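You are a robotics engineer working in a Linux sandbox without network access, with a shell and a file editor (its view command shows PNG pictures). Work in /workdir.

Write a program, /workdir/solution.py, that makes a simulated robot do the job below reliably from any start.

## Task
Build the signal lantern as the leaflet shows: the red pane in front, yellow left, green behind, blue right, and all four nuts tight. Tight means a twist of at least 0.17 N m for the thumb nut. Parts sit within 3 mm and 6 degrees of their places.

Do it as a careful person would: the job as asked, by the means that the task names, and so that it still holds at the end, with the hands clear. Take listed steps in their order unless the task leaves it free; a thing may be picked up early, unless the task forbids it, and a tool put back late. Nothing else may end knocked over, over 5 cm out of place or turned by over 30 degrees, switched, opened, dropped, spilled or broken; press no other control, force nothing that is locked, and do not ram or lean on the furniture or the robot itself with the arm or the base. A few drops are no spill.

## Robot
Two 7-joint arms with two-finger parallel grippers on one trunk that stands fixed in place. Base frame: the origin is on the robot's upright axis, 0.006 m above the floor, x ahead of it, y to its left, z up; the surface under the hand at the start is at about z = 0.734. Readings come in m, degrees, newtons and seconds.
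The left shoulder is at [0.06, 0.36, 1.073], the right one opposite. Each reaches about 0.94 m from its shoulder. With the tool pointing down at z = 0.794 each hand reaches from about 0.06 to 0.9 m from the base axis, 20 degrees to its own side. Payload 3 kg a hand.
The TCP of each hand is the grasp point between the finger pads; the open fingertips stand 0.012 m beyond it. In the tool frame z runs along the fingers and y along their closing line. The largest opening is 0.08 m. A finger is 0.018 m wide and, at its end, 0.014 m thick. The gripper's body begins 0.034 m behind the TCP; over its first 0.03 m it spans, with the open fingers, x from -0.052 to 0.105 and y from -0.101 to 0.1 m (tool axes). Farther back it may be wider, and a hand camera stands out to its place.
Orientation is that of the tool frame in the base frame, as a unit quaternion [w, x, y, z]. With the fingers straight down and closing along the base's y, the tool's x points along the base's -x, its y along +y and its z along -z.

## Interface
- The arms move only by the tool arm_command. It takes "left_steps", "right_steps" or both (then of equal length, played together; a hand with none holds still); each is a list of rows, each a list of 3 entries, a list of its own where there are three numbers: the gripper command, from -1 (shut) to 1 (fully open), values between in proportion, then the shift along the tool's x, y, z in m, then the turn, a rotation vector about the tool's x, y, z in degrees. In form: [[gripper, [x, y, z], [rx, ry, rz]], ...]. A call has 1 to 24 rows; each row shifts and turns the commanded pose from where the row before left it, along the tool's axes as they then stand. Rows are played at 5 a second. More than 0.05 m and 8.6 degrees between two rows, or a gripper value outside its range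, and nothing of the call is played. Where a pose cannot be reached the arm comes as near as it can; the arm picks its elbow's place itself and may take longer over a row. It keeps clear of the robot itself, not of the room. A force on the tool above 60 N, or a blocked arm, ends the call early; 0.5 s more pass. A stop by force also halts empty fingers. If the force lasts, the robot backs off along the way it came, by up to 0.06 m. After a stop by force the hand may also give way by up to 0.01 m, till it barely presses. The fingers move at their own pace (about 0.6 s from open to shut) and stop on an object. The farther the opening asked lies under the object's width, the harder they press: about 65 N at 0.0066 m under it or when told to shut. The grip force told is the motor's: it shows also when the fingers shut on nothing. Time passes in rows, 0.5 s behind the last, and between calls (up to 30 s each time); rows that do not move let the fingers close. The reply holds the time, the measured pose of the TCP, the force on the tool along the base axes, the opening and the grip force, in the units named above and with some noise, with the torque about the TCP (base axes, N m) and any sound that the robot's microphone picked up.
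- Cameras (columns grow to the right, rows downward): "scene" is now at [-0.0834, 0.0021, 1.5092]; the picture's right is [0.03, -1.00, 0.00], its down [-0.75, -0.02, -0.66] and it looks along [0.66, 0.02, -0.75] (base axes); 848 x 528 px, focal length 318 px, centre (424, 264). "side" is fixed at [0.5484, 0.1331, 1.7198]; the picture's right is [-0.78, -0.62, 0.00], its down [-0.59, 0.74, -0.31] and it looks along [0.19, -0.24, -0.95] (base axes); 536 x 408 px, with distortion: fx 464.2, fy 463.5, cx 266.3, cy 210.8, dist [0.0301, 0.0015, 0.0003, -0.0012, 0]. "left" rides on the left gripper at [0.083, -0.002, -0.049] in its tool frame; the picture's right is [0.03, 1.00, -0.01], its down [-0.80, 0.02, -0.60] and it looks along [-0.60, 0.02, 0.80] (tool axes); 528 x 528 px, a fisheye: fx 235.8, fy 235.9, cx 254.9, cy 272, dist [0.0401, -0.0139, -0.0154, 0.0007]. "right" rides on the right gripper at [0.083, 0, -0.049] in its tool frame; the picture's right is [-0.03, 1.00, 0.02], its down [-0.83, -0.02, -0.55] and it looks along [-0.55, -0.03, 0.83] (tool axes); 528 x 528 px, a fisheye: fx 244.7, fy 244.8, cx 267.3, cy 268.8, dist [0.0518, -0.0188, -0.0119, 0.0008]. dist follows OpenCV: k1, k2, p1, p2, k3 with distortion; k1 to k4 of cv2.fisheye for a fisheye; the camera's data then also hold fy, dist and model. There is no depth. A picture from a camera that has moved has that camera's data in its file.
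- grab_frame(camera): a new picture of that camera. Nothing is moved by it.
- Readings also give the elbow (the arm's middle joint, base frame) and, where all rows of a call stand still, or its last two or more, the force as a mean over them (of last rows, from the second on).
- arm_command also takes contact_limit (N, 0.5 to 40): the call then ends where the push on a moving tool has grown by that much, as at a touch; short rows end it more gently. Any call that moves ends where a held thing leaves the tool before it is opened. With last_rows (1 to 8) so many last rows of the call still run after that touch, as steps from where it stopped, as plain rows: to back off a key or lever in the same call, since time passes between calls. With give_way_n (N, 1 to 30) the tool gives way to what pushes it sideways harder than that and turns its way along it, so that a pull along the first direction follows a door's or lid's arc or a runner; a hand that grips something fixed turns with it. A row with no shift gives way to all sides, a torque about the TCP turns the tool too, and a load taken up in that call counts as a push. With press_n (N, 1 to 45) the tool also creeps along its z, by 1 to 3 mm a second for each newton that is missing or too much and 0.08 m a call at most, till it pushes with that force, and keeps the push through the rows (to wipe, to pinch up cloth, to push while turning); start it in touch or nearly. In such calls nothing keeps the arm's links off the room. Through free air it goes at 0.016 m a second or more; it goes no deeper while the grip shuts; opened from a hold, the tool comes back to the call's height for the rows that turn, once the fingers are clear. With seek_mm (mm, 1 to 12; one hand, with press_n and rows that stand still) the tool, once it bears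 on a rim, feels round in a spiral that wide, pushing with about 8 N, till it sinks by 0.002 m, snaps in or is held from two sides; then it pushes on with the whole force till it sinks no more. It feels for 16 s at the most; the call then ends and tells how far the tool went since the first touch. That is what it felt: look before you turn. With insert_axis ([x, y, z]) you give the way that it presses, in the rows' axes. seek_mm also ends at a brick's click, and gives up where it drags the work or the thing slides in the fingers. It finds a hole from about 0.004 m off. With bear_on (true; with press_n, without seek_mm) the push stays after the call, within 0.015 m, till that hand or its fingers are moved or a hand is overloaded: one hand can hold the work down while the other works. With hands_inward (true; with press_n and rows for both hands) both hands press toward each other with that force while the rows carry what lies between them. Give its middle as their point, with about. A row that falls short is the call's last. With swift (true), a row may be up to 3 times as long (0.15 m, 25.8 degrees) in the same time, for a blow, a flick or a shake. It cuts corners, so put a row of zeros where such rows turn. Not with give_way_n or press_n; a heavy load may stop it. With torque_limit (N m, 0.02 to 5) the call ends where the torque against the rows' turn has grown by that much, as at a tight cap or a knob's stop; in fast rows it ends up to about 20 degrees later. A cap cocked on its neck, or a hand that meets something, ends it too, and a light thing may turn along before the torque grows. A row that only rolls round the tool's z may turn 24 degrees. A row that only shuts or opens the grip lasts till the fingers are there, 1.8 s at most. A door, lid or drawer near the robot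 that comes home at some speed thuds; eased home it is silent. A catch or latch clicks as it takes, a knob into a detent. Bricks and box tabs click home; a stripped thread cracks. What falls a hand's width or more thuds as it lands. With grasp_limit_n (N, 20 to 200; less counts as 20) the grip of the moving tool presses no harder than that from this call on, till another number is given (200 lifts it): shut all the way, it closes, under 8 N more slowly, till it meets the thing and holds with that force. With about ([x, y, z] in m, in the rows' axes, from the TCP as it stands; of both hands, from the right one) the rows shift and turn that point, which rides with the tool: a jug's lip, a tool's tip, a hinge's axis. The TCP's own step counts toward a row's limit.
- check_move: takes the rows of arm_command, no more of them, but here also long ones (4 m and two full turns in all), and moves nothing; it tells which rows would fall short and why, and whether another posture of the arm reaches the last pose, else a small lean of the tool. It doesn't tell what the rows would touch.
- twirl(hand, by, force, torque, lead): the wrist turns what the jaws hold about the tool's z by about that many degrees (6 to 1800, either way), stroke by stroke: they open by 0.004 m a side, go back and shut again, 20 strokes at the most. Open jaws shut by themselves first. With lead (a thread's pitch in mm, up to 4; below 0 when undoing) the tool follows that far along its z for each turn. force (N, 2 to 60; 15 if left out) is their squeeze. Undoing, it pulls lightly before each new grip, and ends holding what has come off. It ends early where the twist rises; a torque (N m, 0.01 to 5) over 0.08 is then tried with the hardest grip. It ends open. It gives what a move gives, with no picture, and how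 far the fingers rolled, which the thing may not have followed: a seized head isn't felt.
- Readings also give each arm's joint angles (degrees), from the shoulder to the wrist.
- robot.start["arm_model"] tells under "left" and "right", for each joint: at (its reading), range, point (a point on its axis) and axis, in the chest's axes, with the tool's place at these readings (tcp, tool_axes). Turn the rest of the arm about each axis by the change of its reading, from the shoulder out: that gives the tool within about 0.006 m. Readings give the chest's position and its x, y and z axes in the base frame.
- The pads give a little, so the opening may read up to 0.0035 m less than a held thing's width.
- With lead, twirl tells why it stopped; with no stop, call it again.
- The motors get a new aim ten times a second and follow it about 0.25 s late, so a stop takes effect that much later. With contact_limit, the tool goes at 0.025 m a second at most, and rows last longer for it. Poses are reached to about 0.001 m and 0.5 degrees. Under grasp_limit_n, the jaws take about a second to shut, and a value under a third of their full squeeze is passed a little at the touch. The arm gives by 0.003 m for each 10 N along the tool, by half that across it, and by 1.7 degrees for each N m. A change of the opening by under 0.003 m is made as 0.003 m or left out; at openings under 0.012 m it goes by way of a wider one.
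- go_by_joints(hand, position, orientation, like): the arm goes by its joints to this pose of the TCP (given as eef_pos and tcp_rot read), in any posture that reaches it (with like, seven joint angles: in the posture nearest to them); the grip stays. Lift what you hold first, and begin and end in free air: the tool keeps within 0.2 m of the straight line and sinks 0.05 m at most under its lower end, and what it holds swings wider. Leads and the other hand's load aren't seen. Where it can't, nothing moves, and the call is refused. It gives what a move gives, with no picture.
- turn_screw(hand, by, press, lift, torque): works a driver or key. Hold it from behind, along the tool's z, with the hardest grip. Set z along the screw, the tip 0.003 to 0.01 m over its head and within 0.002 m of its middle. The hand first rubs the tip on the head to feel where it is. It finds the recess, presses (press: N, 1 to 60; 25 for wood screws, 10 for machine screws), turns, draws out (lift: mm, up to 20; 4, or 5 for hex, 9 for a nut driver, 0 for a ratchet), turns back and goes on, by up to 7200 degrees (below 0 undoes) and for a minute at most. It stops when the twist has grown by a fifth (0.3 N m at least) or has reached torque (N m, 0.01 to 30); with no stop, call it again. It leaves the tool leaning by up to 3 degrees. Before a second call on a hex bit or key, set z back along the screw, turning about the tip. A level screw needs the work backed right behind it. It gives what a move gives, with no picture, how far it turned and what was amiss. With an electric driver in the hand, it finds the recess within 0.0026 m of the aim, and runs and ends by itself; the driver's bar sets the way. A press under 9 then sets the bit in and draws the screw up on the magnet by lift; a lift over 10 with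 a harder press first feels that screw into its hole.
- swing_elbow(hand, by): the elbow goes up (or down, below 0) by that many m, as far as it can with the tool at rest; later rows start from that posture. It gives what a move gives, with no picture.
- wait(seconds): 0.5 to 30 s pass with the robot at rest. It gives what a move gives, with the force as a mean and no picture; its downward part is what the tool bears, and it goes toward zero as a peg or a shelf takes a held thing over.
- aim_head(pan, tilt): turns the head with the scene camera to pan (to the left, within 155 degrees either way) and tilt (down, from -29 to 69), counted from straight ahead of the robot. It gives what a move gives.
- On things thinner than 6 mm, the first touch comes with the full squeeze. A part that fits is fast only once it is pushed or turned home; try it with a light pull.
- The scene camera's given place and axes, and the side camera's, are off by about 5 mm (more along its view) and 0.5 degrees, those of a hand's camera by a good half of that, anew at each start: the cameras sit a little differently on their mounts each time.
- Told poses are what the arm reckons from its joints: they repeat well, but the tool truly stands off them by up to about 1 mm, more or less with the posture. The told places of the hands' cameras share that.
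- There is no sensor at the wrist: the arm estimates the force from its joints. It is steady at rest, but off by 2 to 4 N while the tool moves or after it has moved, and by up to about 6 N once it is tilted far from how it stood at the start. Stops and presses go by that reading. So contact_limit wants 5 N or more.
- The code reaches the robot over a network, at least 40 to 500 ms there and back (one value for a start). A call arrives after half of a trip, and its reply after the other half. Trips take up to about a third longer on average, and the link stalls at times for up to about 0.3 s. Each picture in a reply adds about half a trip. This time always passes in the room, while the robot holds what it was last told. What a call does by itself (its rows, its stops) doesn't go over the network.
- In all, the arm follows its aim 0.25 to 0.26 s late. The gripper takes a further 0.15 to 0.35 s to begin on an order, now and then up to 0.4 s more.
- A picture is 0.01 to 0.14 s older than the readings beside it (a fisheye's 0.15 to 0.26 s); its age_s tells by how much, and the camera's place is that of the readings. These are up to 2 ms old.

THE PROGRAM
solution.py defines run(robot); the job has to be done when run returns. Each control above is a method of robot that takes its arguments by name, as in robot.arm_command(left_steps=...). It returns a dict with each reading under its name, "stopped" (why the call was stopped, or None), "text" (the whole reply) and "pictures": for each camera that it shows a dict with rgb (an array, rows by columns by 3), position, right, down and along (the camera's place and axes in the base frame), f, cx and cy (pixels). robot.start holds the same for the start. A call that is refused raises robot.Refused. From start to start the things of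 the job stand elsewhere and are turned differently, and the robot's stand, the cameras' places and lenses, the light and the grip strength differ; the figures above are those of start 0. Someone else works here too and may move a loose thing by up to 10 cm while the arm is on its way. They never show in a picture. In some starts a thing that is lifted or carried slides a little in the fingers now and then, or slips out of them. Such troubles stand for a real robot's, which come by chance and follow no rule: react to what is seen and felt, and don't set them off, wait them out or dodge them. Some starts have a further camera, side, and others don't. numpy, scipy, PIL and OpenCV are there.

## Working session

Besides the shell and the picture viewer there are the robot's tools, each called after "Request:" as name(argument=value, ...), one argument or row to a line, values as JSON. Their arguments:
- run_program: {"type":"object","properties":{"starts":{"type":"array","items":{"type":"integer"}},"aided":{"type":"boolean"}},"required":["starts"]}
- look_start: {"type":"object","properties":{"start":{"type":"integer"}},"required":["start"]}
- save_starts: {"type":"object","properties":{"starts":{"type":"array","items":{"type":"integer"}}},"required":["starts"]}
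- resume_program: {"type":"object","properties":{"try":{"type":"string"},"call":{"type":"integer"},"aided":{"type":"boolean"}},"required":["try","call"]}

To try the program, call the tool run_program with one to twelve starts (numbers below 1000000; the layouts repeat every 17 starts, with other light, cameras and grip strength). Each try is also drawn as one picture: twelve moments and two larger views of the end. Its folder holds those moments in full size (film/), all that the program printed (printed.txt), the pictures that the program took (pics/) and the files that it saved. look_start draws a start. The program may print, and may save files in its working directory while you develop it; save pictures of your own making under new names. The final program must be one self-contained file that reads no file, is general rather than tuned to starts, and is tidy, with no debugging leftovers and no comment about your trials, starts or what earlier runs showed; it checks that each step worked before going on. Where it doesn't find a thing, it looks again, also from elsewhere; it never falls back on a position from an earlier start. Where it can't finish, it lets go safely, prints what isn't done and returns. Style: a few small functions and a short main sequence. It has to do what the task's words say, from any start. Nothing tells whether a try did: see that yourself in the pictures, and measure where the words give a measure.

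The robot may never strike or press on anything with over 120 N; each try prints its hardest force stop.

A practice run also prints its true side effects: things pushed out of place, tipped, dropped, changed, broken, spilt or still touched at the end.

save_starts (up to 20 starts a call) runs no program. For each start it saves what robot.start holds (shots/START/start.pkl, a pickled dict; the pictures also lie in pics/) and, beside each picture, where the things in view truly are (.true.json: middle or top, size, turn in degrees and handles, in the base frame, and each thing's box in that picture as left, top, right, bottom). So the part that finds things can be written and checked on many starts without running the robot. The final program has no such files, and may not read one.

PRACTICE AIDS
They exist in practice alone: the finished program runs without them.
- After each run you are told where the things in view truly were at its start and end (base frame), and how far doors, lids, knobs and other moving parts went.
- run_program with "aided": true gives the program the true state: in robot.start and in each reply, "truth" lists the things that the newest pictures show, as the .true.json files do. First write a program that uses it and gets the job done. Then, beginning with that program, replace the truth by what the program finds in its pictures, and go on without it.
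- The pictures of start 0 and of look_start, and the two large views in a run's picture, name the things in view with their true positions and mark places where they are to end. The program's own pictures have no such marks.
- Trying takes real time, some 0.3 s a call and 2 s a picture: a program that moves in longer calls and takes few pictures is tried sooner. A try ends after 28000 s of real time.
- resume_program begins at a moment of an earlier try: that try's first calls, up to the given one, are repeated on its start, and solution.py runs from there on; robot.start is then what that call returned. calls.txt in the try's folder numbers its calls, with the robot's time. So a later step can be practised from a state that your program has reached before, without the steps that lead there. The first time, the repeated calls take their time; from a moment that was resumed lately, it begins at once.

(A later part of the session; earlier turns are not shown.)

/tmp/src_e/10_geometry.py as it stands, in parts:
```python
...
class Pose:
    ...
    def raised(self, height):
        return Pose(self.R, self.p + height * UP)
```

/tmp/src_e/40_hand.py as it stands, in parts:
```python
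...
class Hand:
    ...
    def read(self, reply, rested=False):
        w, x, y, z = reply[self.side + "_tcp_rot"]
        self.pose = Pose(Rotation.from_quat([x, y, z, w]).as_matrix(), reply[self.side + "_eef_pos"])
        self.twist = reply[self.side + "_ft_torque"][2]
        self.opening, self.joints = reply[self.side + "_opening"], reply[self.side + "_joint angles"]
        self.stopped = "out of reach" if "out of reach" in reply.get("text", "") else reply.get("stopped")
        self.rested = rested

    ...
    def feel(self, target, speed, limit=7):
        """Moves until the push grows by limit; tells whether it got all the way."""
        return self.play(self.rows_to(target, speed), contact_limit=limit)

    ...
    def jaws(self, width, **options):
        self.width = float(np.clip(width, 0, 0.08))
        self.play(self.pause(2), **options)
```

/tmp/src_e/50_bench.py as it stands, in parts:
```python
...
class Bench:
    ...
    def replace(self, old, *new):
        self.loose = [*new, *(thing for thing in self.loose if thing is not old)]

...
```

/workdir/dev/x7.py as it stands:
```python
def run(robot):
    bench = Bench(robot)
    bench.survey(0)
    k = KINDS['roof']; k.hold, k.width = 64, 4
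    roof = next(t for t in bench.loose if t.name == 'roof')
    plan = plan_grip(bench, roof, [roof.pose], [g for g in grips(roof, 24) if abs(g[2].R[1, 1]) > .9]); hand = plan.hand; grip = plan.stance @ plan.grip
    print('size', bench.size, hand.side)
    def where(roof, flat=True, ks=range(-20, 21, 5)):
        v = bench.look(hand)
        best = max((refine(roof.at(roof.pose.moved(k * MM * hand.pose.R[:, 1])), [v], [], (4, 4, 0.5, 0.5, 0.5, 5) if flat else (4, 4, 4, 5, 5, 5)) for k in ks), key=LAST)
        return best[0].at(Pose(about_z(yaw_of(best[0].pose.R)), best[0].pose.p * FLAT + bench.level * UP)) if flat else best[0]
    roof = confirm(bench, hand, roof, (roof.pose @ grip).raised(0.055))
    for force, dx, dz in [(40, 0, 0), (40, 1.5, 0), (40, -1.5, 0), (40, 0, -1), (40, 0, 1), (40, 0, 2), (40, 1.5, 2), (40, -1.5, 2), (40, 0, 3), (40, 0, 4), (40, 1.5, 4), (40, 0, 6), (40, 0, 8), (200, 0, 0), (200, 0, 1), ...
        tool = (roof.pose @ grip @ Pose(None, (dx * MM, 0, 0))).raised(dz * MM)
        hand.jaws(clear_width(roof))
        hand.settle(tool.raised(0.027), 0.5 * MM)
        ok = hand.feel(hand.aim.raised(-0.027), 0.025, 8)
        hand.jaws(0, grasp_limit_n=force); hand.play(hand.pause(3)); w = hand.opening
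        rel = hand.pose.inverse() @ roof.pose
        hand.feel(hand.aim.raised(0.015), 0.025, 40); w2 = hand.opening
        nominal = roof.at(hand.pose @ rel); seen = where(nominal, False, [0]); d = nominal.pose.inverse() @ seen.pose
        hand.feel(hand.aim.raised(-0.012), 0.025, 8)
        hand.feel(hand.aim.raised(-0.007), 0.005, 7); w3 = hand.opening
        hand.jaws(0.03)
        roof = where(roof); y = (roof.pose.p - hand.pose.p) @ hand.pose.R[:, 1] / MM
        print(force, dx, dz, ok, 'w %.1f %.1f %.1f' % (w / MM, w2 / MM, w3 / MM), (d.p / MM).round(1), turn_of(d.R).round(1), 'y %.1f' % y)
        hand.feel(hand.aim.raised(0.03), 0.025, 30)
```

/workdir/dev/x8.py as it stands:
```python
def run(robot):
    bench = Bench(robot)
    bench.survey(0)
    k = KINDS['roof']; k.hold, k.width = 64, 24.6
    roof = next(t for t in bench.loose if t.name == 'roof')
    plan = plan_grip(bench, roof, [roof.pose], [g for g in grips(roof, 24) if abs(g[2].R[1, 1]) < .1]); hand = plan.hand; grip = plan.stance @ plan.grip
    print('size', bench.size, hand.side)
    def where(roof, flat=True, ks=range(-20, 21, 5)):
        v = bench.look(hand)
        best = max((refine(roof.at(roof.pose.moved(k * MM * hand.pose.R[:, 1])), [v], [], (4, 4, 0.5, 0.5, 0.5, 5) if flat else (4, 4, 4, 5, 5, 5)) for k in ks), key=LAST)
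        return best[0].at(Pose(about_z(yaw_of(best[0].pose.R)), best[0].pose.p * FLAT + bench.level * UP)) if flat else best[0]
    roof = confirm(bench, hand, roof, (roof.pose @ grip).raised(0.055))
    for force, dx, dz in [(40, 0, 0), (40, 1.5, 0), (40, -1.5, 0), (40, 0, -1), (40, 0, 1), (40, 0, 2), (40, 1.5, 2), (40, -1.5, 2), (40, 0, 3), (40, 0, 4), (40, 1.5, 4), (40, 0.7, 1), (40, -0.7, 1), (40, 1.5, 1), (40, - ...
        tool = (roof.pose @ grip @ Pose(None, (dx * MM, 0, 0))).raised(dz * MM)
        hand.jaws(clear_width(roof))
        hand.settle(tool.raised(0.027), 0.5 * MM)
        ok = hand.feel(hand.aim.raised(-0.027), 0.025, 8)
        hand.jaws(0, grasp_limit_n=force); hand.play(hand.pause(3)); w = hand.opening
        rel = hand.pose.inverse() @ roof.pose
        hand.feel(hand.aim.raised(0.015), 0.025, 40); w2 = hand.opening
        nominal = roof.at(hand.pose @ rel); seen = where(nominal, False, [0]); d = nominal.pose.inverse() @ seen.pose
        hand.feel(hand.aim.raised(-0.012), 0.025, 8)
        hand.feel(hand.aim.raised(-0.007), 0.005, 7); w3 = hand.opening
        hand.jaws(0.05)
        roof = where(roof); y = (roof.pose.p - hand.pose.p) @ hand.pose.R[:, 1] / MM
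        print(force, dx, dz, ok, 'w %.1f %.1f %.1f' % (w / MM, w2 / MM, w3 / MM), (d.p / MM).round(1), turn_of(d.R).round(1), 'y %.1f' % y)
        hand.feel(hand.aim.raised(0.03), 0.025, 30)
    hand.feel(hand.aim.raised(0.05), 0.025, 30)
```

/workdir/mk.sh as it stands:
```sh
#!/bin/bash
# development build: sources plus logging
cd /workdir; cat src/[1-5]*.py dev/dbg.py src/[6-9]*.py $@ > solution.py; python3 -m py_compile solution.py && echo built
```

Request:
run_program(
  starts=[627,615,608],
  aided=true,
)

```text
start 627: the program crashed; ended at 133 s after 60 calls; force stops 0; side effects: none; picture: runs/043_start627/film.png
truly, at the start (base frame, m): lantern base middle [0.552, 0.003, 0.804], turned -92.0 degrees; lantern candle middle [0.825, 0.005, 0.767], turned -2.0 degrees; corner post middle [0.716, 0.254, 0.796], turned -87.0 degrees; corner post middle [0.718, 0.202, 0.796], turned -95.0 degrees; corner post middle [0.72, 0.15, 0.796], turned 92.0 degrees; corner post middle [0.722, 0.098, 0.796], turned 92.0 degrees; blue pane middle [0.791, -0.181, 0.795], turned 124.0 degrees; red pane middle [0.744, -0.213, 0.795], turned -56.0 degrees; green pane middle [0.729, -0.09, 0.795], turned -56.0 degrees; yellow pane middle [0.682, -0.122, 0.795], turned 124.0 degrees; lantern roof middle [0.479, -0.191, 0.776], turned 124.0 degrees; thumb nut middle [0.658, 0.151, 0.748], turned -79.0 degrees; thumb nut middle [0.636, 0.232, 0.748], turned -60.0 degrees; thumb nut middle [0.546, 0.181, 0.748], turned -78.0 degrees; thumb nut middle [0.546, 0.137, 0.748], turned 45.0 degrees; pane rack middle [0.736, -0.152, 0.753], turned -56.0 degrees
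truly, at the end (base frame, m): lantern base middle [0.552, 0.003, 0.804], turned -92.0 degrees; lantern candle middle [0.825, 0.005, 0.767], turned -2.0 degrees; corner post middle [0.716, 0.254, 0.796], turned -87.0 degrees; corner post middle [0.718, 0.202, 0.796], turned -95.0 degrees; corner post middle [0.72, 0.15, 0.796], turned 92.0 degrees; corner post middle [0.722, 0.098, 0.796], turned 92.0 degrees; blue pane middle [0.791, -0.181, 0.795], turned 124.0 degrees; red pane middle [0.744, -0.213, 0.795], turned -56.0 degrees; green pane middle [0.729, -0.09, 0.795], turned -56.0 degrees; yellow pane middle [0.682, -0.122, 0.795], turned 124.0 degrees; lantern roof middle [0.555, -0.205, 0.776], turned 124.0 degrees; thumb nut middle [0.658, 0.151, 0.748], turned -79.0 degrees; thumb nut middle [0.636, 0.232, 0.748], turned -60.0 degrees; thumb nut middle [0.546, 0.181, 0.748], turned -78.0 degrees; thumb nut middle [0.546, 0.137, 0.748], turned 45.0 degrees; pane rack middle [0.736, -0.152, 0.753], turned -56.0 degrees
size 0.000982730369917827 left
Traceback (most recent call last):
  File "solution.py", line 1865, in run
    roof = confirm(bench, hand, roof, (roof.pose @ grip).raised(0.055))
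  File "solution.py", line 1295, in confirm
    raise Trouble(f"the {part.name} is no longer where it was")
<run_path>.Trouble: the roof is no longer where it was

start 615: the program ran to its end; ended at 568 s after 359 calls; force stops 0; side effects: the hand isn't clear of lantern roof; picture: runs/043_start615/film.png
truly, at the start (base frame, m): lantern base middle [0.679, -0.026, 0.797], turned 114.0 degrees; lantern candle middle [0.523, -0.076, 0.759], turned 95.0 degrees; corner post middle [0.761, 0.244, 0.789], turned 10.0 degrees; corner post middle [0.772, 0.192, 0.789], turned 102.0 degrees; corner post middle [0.783, 0.141, 0.789], turned 102.0 degrees; corner post middle [0.793, 0.089, 0.789], turned 102.0 degrees; blue pane middle [0.78, -0.338, 0.788], turned 84.0 degrees; red pane middle [0.848, -0.232, 0.788], turned -96.0 degrees; green pane middle [0.791, -0.226, 0.788], turned 84.0 degrees; yellow pane middle [0.837, -0.343, 0.788], turned -96.0 degrees; lantern roof middle [0.584, -0.306, 0.769], turned -67.0 degrees; thumb nut middle [0.641, 0.123, 0.74], turned -58.0 degrees; thumb nut middle [0.696, 0.234, 0.74], turned -151.0 degrees; thumb nut middle [0.478, 0.132, 0.74], turned 47.0 degrees; thumb nut middle [0.563, 0.215, 0.74], turned 122.0 degrees; post rack middle [0.777, 0.167, 0.744], turned -78.0 degrees
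truly, at the end (base frame, m): lantern base middle [0.679, -0.026, 0.797], turned 114.0 degrees; lantern candle middle [0.523, -0.076, 0.759], turned 95.0 degrees; corner post middle [0.761, 0.244, 0.789], turned 10.0 degrees; corner post middle [0.772, 0.192, 0.789], turned 102.0 degrees; corner post middle [0.783, 0.141, 0.789], turned 102.0 degrees; corner post middle [0.793, 0.089, 0.789], turned 102.0 degrees; blue pane middle [0.78, -0.338, 0.788], turned 84.0 degrees; red pane middle [0.848, -0.232, 0.788], turned -96.0 degrees; green pane middle [0.791, -0.226, 0.788], turned 84.0 degrees; yellow pane middle [0.837, -0.343, 0.788], turned -96.0 degrees; lantern roof middle [0.579, -0.307, 0.769], turned -66.0 degrees; thumb nut middle [0.641, 0.123, 0.74], turned -58.0 degrees; thumb nut middle [0.696, 0.234, 0.74], turned -151.0 degrees; thumb nut middle [0.478, 0.132, 0.74], turned 47.0 degrees; thumb nut middle [0.563, 0.215, 0.74], turned 122.0 degrees; pane rack middle [0.814, -0.285, 0.745], turned -96.0 degrees
size 0.0010079042390593513 right
40 0 0 True w 3.7 3.7 3.7 [-0.7  0.5  0.9] [ 0.2 -0.1  0.1] y 0.4
40 1.5 0 True w 3.7 3.7 3.7 [-0.2  0.3  1. ] [ 0.2 -0.1 -0. ] y 0.4
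40 -1.5 0 True w 3.7 3.7 3.7 [-0.4  0.3  1.1] [ 0.2 -0.1  0.1] y -0.1
40 0 -1 True w 3.7 3.7 3.7 [-1.8 -0.2  0.9] [ 0.  -0.6 -0.3] y 0.8
40 0 1 True w 3.7 3.4 3.7 [-1.8  0.3  1.4] [ 0.1 -0.7 -0.1] y 0.6
40 0 2 True w 3.4 3.4 3.4 [-1.2  0.5  0.9] [ 0.1 -0.7 -0.2] y -0.1
40 1.5 2 True w 3.4 3.4 3.4 [0.1 0.1 1. ] [ 0.1 -0.2  0.1] y 0.6
40 -1.5 2 True w 3.4 3.4 3.4 [0.3 1.1 0.6] [ 0.2 -0.1  0.2] y 0.9
40 0 3 True w 3.7 3.4 3.7 [-0.2 -0.2  0.8] [-0.  -0.1  0.1] y 0.5
40 0 4 True w 3.4 3.4 3.4 [-0.1  0.3  0.8] [ 0.1 -0.1  0. ] y 0.5
40 1.5 4 True w 3.4 3.4 3.4 [0.1 0.2 1. ] [ 0.  -0.1 -0.1] y 0.4
40 0 6 True w 3.4 3.4 3.4 [-0.3 -0.2  1.4] [ 0.1 -0.   0.3] y 1.0
40 0 8 True w 3.4 3.4 3.4 [0.  0.9 0.9] [ 0.1 -0.1  0. ] y 0.5
200 0 0 True w 3.7 3.7 3.7 [ 0.1 -0.1  1.1] [ 0.1 -0.1  0. ] y 0.9
200 0 1 True w 3.7 3.7 3.7 [-1.3  0.4  1.3] [ 0.5 -0.5 -0.1] y 0.4
200 0 2 True w 3.4 3.4 3.4 [ 0.  -0.1  0.8] [ 0.2 -0.2 -0. ] y 0.3
20 0 1 True w 3.7 3.7 3.7 [-0.1  0.4  0.7] [ 0.1  0.  -0. ] y 0.7

start 608: the program ran to its end; ended at 529 s after 355 calls; force stops 0; side effects: the hand isn't clear of lantern roof; picture: runs/043_start608/film.png
truly, at the start (base frame, m): lantern base middle [0.773, -0.118, 0.806], turned -86.0 degrees; lantern candle middle [0.848, 0.082, 0.766], turned -170.0 degrees; corner post middle [0.732, 0.213, 0.798], turned -179.0 degrees; corner post middle [0.731, 0.157, 0.798], turned 89.0 degrees; corner post middle [0.73, 0.1, 0.798], turned 89.0 degrees; corner post middle [0.729, 0.044, 0.798], turned -85.0 degrees; blue pane middle [0.738, -0.441, 0.797], turned 80.0 degrees; red pane middle [0.697, -0.313, 0.797], turned 80.0 degrees; green pane middle [0.758, -0.324, 0.797], turned 80.0 degrees; yellow pane middle [0.677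, -0.431, 0.797], turned 80.0 degrees; lantern roof middle [0.467, -0.167, 0.776], turned -165.0 degrees; thumb nut middle [0.582, 0.05, 0.745], turned -89.0 degrees; thumb nut middle [0.488, 0.017, 0.745], turned -113.0 degrees; thumb nut middle [0.483, 0.109, 0.745], turned -75.0 degrees; thumb nut middle [0.58, 0.199, 0.745], turned -130.0 degrees; pane rack middle [0.718, -0.377, 0.751], turned -100.0 degrees
truly, at the end (base frame, m): lantern base middle [0.773, -0.118, 0.806], turned -86.0 degrees; lantern candle middle [0.848, 0.082, 0.766], turned -170.0 degrees; corner post middle [0.732, 0.213, 0.798], turned -179.0 degrees; corner post middle [0.731, 0.157, 0.798], turned 89.0 degrees; corner post middle [0.73, 0.1, 0.798], turned 89.0 degrees; corner post middle [0.729, 0.044, 0.798], turned -85.0 degrees; blue pane middle [0.738, -0.441, 0.797], turned 80.0 degrees; red pane middle [0.697, -0.313, 0.797], turned 80.0 degrees; green pane middle [0.758, -0.324, 0.797], turned 80.0 degrees; yellow pane middle [0.677, -0.431, 0.797], turned 80.0 degrees; lantern roof middle [0.467, -0.168, 0.776], turned -163.0 degrees; thumb nut middle [0.582, 0.05, 0.745], turned -89.0 degrees; thumb nut middle [0.488, 0.017, 0.745], turned -113.0 degrees; thumb nut middle [0.483, 0.109, 0.745], turned -75.0 degrees; thumb nut middle [0.58, 0.199, 0.745], turned -130.0 degrees; post rack middle [0.73, 0.128, 0.75], turned -91.0 degrees
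size 0.001077145272220384 right
40 0 0 True w 4.0 4.0 4.0 [-0.3  0.2  1.1] [-0.1  0.   0. ] y -0.2
40 1.5 0 True w 4.0 4.0 4.0 [ 0.3 -0.   0.9] [ 0.  -0.1  0.1] y -0.0
40 -1.5 0 True w 4.0 4.0 4.0 [0.  0.3 1.1] [ 0.  -0.1  0.3] y -0.2
40 0 -1 True w 4.0 4.0 4.0 [-0.  -0.2  0.9] [ 0.1 -0.  -0.1] y -0.1
40 0 1 True w 4.0 4.0 4.0 [0.2 0.1 1. ] [-0.2 -0.1  0.5] y 0.1
40 0 2 True w 4.0 4.0 4.0 [-0.1 -0.1  0.9] [ 0.1 -0.   0.2] y -0.1
40 1.5 2 True w 4.0 4.0 4.0 [ 0.1 -0.3  1.6] [ 0.1 -0.   0.4] y -0.1
40 -1.5 2 True w 4.0 4.0 4.0 [ 0.1 -0.1  1.1] [-0.1  0.   0.1] y -0.1
40 0 3 True w 3.7 3.7 3.7 [0.1 0.1 1.4] [-0.1  0.  -0.1] y -0.4
40 0 4 True w 3.7 3.7 3.7 [-0.1 -0.9  1.2] [-0.1 -0.1  0.4] y 0.2
40 1.5 4 True w 3.7 3.7 3.7 [ 0.1 -0.1  2. ] [ 0. -0.  0.] y -0.2
40 0 6 True w 3.7 3.7 3.7 [-0.5  0.8  1.6] [-0.  -0.1 -0.1] y -0.1
40 0 8 True w 3.7 3.7 3.7 [ 0.1 -0.6  0.8] [ 0.  -0.1  0.1] y 0.5
200 0 0 True w 4.0 4.0 4.0 [0.1 0.  0.8] [-0.1  0.   0.1] y -0.3
200 0 1 True w 4.0 4.0 4.0 [-0.6 -0.2  1.1] [-0.2 -0.   0. ] y -0.2
200 0 2 True w 4.0 4.0 4.0 [ 0.1 -0.5  1.1] [ 0.  -0.  -0.1] y -0.3
20 0 1 True w 4.0 4.0 4.0 [-0.1 -0.6  1.2] [ 0. -0.  0.] y 0.0
```

```bash
cd /workdir && python3 - <<'EOF'
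s=open('dev/x7.py').read()
s=s.replace("k.hold, k.width = 64, 4","k.hold, k.width = 64, 24.6").replace("abs(g[2].R[1, 1]) > .9","abs(g[2].R[1, 1]) < .1").replace("hand.jaws(0.03)","hand.jaws(0.05)")
s=s.replace("(40, 0, 6), (40, 0, 8),","(40, 0.7, 1), (40, -0.7, 1), (40, 1.5, 1), (40, -1.5, 1), (40, 2.5, 1),")
s+="    hand.feel(hand.aim.raised(0.05), 0.025, 30)\n"
open('dev/x8.py','w').write(s)
EOF
./mk.sh dev/x8.py
```

```text
built
```

Request:
run_program(
  starts=[615,608,612],
  aided=true,
)

```text
start 615: the program ran to its end; ended at 632 s after 402 calls; force stops 0; side effects: none; picture: runs/044_start615/film.png
truly, at the start (base frame, m): lantern base middle [0.679, -0.026, 0.797], turned 114.0 degrees; lantern candle middle [0.523, -0.076, 0.759], turned 95.0 degrees; corner post middle [0.761, 0.244, 0.789], turned 10.0 degrees; corner post middle [0.772, 0.192, 0.789], turned 102.0 degrees; corner post middle [0.783, 0.141, 0.789], turned 102.0 degrees; corner post middle [0.793, 0.089, 0.789], turned 102.0 degrees; blue pane middle [0.78, -0.338, 0.788], turned 84.0 degrees; red pane middle [0.848, -0.232, 0.788], turned -96.0 degrees; green pane middle [0.791, -0.226, 0.788], turned 84.0 degrees; yellow pane middle [0.837, -0.343, 0.788], turned -96.0 degrees; lantern roof middle [0.584, -0.306, 0.769], turned -67.0 degrees; thumb nut middle [0.641, 0.123, 0.74], turned -58.0 degrees; thumb nut middle [0.696, 0.234, 0.74], turned -151.0 degrees; thumb nut middle [0.478, 0.132, 0.74], turned 47.0 degrees; thumb nut middle [0.563, 0.215, 0.74], turned 122.0 degrees; post rack middle [0.777, 0.167, 0.744], turned -78.0 degrees
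truly, at the end (base frame, m): lantern base middle [0.679, -0.026, 0.797], turned 114.0 degrees; lantern candle middle [0.523, -0.076, 0.759], turned 95.0 degrees; corner post middle [0.761, 0.244, 0.789], turned 10.0 degrees; corner post middle [0.772, 0.192, 0.789], turned 102.0 degrees; corner post middle [0.783, 0.141, 0.789], turned 102.0 degrees; corner post middle [0.793, 0.089, 0.789], turned 102.0 degrees; blue pane middle [0.78, -0.338, 0.788], turned 84.0 degrees; red pane middle [0.848, -0.232, 0.788], turned -96.0 degrees; green pane middle [0.791, -0.226, 0.788], turned 84.0 degrees; yellow pane middle [0.837, -0.343, 0.788], turned -96.0 degrees; lantern roof middle [0.578, -0.298, 0.769], turned -67.0 degrees; thumb nut middle [0.641, 0.123, 0.74], turned -58.0 degrees; thumb nut middle [0.696, 0.234, 0.74], turned -151.0 degrees; thumb nut middle [0.478, 0.132, 0.74], turned 47.0 degrees; thumb nut middle [0.563, 0.215, 0.74], turned 122.0 degrees; pane rack middle [0.814, -0.285, 0.745], turned -96.0 degrees
size 0.001005906268369238 right
40 0 0 True w 21.8 21.8 21.8 [0.3 0.1 0.5] [-0.2  0.1 -0.1] y 0.3
40 1.5 0 True w 21.8 21.8 21.8 [-0.4  0.   0.6] [-0.   0.1 -0. ] y 0.6
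40 -1.5 0 True w 21.8 21.8 21.8 [ 0.5 -0.1  1.1] [-0. -0.  0.] y 0.5
40 0 -1 True w 21.8 21.8 21.8 [ 0.2 -0.2  1.1] [-0.   0.1  0. ] y 0.2
40 0 1 True w 21.8 21.8 21.8 [ 0.5 -0.5  1.6] [-0.  0.  0.] y 0.4
40 0 2 True w 21.8 21.8 21.8 [ 0.3 -0.1  0.5] [-0. -0.  0.] y 0.7
40 1.5 2 True w 21.8 21.8 21.8 [ 0.8 -0.1  0.5] [-0.2  0.1 -0. ] y 0.1
40 -1.5 2 True w 21.8 21.8 21.8 [0.7 0.3 0.6] [-0.2  0.1  0. ] y 0.3
40 0 3 True w 21.8 21.8 21.8 [ 0.1 -0.1  0.8] [-0.1 -0.  -0. ] y 0.4
40 0 4 True w 21.8 21.8 21.8 [ 0.6 -0.1  0.6] [-0. -0.  0.] y 0.5
40 1.5 4 True w 21.8 21.8 21.8 [0.5 0.2 0.5] [-0.  0.  0.] y 0.5
40 0.7 1 True w 21.8 21.8 21.8 [ 0.  -0.1  0.6] [-0.2  0.1  0. ] y 0.6
40 -0.7 1 True w 21.8 21.8 21.8 [ 0.5 -0.2  1. ] [-0.1  0.1 -0. ] y 0.4
40 1.5 1 True w 21.8 21.8 21.8 [ 0.3 -0.3  0.7] [-0.   0.1 -0. ] y 0.5
40 -1.5 1 True w 21.8 21.8 21.8 [-0.2 -0.2  0.9] [-0.   0.   0.1] y 0.5
40 2.5 1 True w 21.8 21.8 21.8 [-0.3  0.4  0.7] [-0.   0.2 -0. ] y 0.4
200 0 0 True w 21.8 21.8 21.8 [ 1.1 -0.   0.2] [-0.  0. -0.] y 0.6
200 0 1 True w 21.8 21.8 21.8 [-0.3 -0.1  0.7] [-0.2  0.1  0.1] y 0.5
200 0 2 True w 21.4 21.4 21.8 [ 0.3 -0.   1.1] [-0.1  0.  -0. ] y 0.9
20 0 1 True w 22.1 22.1 22.1 [-0.1  0.3  0.4] [-0.1  0.  -0. ] y 0.4

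start 608: the program ran to its end; ended at 580 s after 388 calls; force stops 0; side effects: none; picture: runs/044_start608/film.png
truly, at the start (base frame, m): lantern base middle [0.773, -0.118, 0.806], turned -86.0 degrees; lantern candle middle [0.848, 0.082, 0.766], turned -170.0 degrees; corner post middle [0.732, 0.213, 0.798], turned -179.0 degrees; corner post middle [0.731, 0.157, 0.798], turned 89.0 degrees; corner post middle [0.73, 0.1, 0.798], turned 89.0 degrees; corner post middle [0.729, 0.044, 0.798], turned -85.0 degrees; blue pane middle [0.738, -0.441, 0.797], turned 80.0 degrees; red pane middle [0.697, -0.313, 0.797], turned 80.0 degrees; green pane middle [0.758, -0.324, 0.797], turned 80.0 degrees; yellow pane middle [0.677, -0.431, 0.797], turned 80.0 degrees; lantern roof middle [0.467, -0.167, 0.776], turned -165.0 degrees; thumb nut middle [0.582, 0.05, 0.745], turned -89.0 degrees; thumb nut middle [0.488, 0.017, 0.745], turned -113.0 degrees; thumb nut middle [0.483, 0.109, 0.745], turned -75.0 degrees; thumb nut middle [0.58, 0.199, 0.745], turned -130.0 degrees; pane rack middle [0.718, -0.377, 0.751], turned -100.0 degrees
truly, at the end (base frame, m): lantern base middle [0.773, -0.118, 0.806], turned -86.0 degrees; lantern candle middle [0.848, 0.082, 0.766], turned -170.0 degrees; corner post middle [0.732, 0.213, 0.798], turned -179.0 degrees; corner post middle [0.731, 0.157, 0.798], turned 89.0 degrees; corner post middle [0.73, 0.1, 0.798], turned 89.0 degrees; corner post middle [0.729, 0.044, 0.798], turned -85.0 degrees; blue pane middle [0.738, -0.441, 0.797], turned 80.0 degrees; red pane middle [0.697, -0.313, 0.797], turned 80.0 degrees; green pane middle [0.758, -0.324, 0.797], turned 80.0 degrees; yellow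 pane middle [0.677, -0.431, 0.797], turned 80.0 degrees; lantern roof middle [0.467, -0.172, 0.776], turned -166.0 degrees; thumb nut middle [0.582, 0.05, 0.745], turned -89.0 degrees; thumb nut middle [0.488, 0.017, 0.745], turned -113.0 degrees; thumb nut middle [0.483, 0.109, 0.745], turned -75.0 degrees; thumb nut middle [0.58, 0.199, 0.745], turned -130.0 degrees; pane rack middle [0.718, -0.377, 0.751], turned -100.0 degrees
size 0.0010805804332685491 left
40 0 0 True w 23.2 23.2 23.2 [-0.  -0.1  2.3] [ 0.3 -0.   0.1] y -0.6
40 1.5 0 True w 23.2 23.2 23.2 [-0.9  0.   1.9] [ 0.2  0.1 -0. ] y -0.0
40 -1.5 0 True w 23.2 23.2 23.2 [-0.4 -0.2  2.2] [ 0.2 -0.   0.1] y -0.3
40 0 -1 True w 23.2 23.2 23.2 [ 0.1 -0.1  2.1] [ 0.2  0.  -0. ] y -0.0
40 0 1 True w 23.2 23.2 23.2 [-0.6  0.   2.1] [ 0.2 -0.1 -0. ] y -0.0
40 0 2 True w 22.9 22.9 22.9 [ 0.3 -0.2  1.9] [ 0.3 -0.1  0. ] y -0.5
40 1.5 2 True w 22.9 22.9 22.9 [-0.   0.2  2. ] [ 0.3 -0.  -0. ] y 0.2
40 -1.5 2 True w 22.9 22.9 22.9 [-0.  -0.3  2.1] [ 0.2 -0.2  0.1] y -0.2
40 0 3 True w 22.9 22.9 22.9 [-0.3 -0.1  2.5] [ 0.2 -0.  -0. ] y -0.4
40 0 4 True w 22.9 22.9 22.9 [-0.5  0.5  2.8] [ 0.2  0.1 -0. ] y 0.1
40 1.5 4 True w 22.9 22.9 22.9 [-0.2 -0.   2.1] [ 0.2  0.  -0. ] y 0.1
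40 0.7 1 True w 23.2 23.2 23.2 [-0.2 -0.3  2.3] [ 0.2  0.  -0.2] y -0.3
40 -0.7 1 True w 23.2 23.2 23.2 [-0.6  0.3  2. ] [ 0.3 -0.1 -0. ] y -0.5
40 1.5 1 True w 23.2 23.2 23.2 [-0.4  0.4  2.5] [ 0.2 -0.1 -0.1] y -0.4
40 -1.5 1 True w 23.2 23.2 23.2 [-0.6  0.   1.9] [ 0.2 -0.  -0. ] y 0.0
40 2.5 1 True w 23.2 23.2 23.2 [0.2 0.2 2.1] [ 0.2 -0.   0. ] y -0.8
200 0 0 True w 23.2 23.2 23.2 [-0.3 -0.3  1.9] [ 0.1  0.  -0.1] y -0.4
200 0 1 True w 23.2 23.2 23.2 [-0.  -0.1  1.6] [ 0.2 -0.  -0.1] y -0.6
200 0 2 True w 22.9 22.9 22.9 [ 0.5 -0.1  1.6] [ 0.3 -0.  -0. ] y -0.6
20 0 1 True w 23.2 23.2 23.2 [ 0.  -0.1  2.3] [ 0.3  0.  -0. ] y -0.4

start 612: the program ran to its end; ended at 567 s after 404 calls; force stops 0; side effects: none; picture: runs/044_start612/film.png
truly, at the start (base frame, m): lantern base middle [0.715, -0.035, 0.796], turned 87.0 degrees; lantern candle middle [0.651, 0.078, 0.76], turned 143.0 degrees; corner post middle [0.747, 0.229, 0.789], turned 95.0 degrees; corner post middle [0.752, 0.178, 0.789], turned 95.0 degrees; corner post middle [0.756, 0.127, 0.789], turned 95.0 degrees; corner post middle [0.761, 0.076, 0.789], turned -80.0 degrees; blue pane middle [0.833, -0.189, 0.788], turned 76.0 degrees; red pane middle [0.753, -0.28, 0.788], turned -104.0 degrees; green pane middle [0.779, -0.175, 0.788], turned 76.0 degrees; yellow pane middle [0.807, -0.294, 0.788], turned -104.0 degrees; lantern roof middle [0.457, -0.063, 0.769], turned -107.0 degrees; thumb nut middle [0.567, 0.112, 0.741], turned -94.0 degrees; thumb nut middle [0.633, 0.151, 0.741], turned -92.0 degrees; thumb nut middle [0.445, 0.053, 0.741], turned -103.0 degrees; thumb nut middle [0.689, 0.191, 0.741], turned -71.0 degrees; post rack middle [0.754, 0.153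, 0.745], turned -85.0 degrees
truly, at the end (base frame, m): lantern base middle [0.715, -0.035, 0.796], turned 87.0 degrees; lantern candle middle [0.651, 0.078, 0.76], turned 143.0 degrees; corner post middle [0.747, 0.229, 0.789], turned 95.0 degrees; corner post middle [0.752, 0.178, 0.789], turned 95.0 degrees; corner post middle [0.756, 0.127, 0.789], turned 95.0 degrees; corner post middle [0.761, 0.076, 0.789], turned -80.0 degrees; blue pane middle [0.833, -0.189, 0.788], turned 76.0 degrees; red pane middle [0.753, -0.28, 0.788], turned -104.0 degrees; green pane middle [0.779, -0.175, 0.788], turned 76.0 degrees; yellow pane middle [0.807, -0.294, 0.788], turned -104.0 degrees; lantern roof middle [0.456, -0.078, 0.769], turned -106.0 degrees; thumb nut middle [0.567, 0.112, 0.741], turned -94.0 degrees; thumb nut middle [0.633, 0.151, 0.741], turned -92.0 degrees; thumb nut middle [0.445, 0.053, 0.741], turned -103.0 degrees; thumb nut middle [0.689, 0.191, 0.741], turned -71.0 degrees; pane rack middle [0.793, -0.234, 0.746], turned -104.0 degrees
size 0.0009691605681847212 left
40 0 0 True w 20.8 20.8 20.8 [-0.7 -0.2  0.1] [-0.1  0.   0.1] y -0.7
40 1.5 0 True w 20.8 20.8 20.8 [-0.   0.2  0.2] [-0.1 -0.1 -0.1] y -0.6
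40 -1.5 0 True w 20.8 20.8 20.8 [-0.5  0.1  0.1] [-0.1 -0.  -0.2] y -0.9
40 0 -1 True w 20.8 20.8 20.8 [-1.2 -0.4  0.8] [-0.2  0.   0. ] y -0.7
40 0 1 True w 20.8 20.8 20.8 [-0.1  0.5  0.7] [-0.1 -0.1 -0. ] y -0.8
40 0 2 True w 20.8 20.8 20.8 [-2.2 -0.5  0.6] [-0.1  0.2  0.5] y -0.5
40 1.5 2 True w 20.8 20.8 20.8 [-1.1 -0.4  0.2] [-0.   0.1 -0. ] y -0.6
40 -1.5 2 True w 20.8 20.8 20.8 [-0.5  0.1  0. ] [-0.2  0.1 -0. ] y -0.5
40 0 3 True w 20.8 20.8 20.8 [-0.2  0.1  0.3] [-0.  -0.1 -0.1] y -0.6
40 0 4 True w 20.8 20.8 20.8 [-0.7 -0.4  0.4] [-0.1 -0.   0. ] y -0.3
40 1.5 4 True w 20.8 20.8 20.8 [-0.8  0.1 -0.4] [-0.1 -0.1 -0. ] y -0.6
40 0.7 1 True w 20.8 20.8 20.8 [-0.5 -0.3  0.2] [-0.2 -0.1  0. ] y -0.9
40 -0.7 1 True w 20.8 20.8 20.8 [-0.9 -0.3  0.1] [-0.1 -0.  -0. ] y -0.6
40 1.5 1 True w 20.8 20.8 20.8 [-1.4 -0.1  0.1] [-0.  0.  0.] y -0.5
40 -1.5 1 True w 20.8 20.8 20.8 [-0.8 -0.1 -0.1] [-0.1 -0.1 -0.1] y -0.2
40 2.5 1 True w 20.8 20.8 20.8 [-0.2  0.   0.3] [-0.2 -0.  -0. ] y -0.6
200 0 0 True w 20.8 20.8 20.8 [-0.5 -0.5  0.4] [-0.2 -0.1  0. ] y -0.6
200 0 1 True w 20.8 20.8 20.8 [-0.8  0.  -0.1] [-0.1 -0.1 -0. ] y -0.4
200 0 2 True w 20.8 20.8 20.8 [-0.5  0.2  0.5] [-0.  -0.1  0. ] y -0.9
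20 0 1 True w 21.2 21.2 21.2 [-0.7 -0.2  0.6] [-0.1 -0.1  0.1] y -0.4
```

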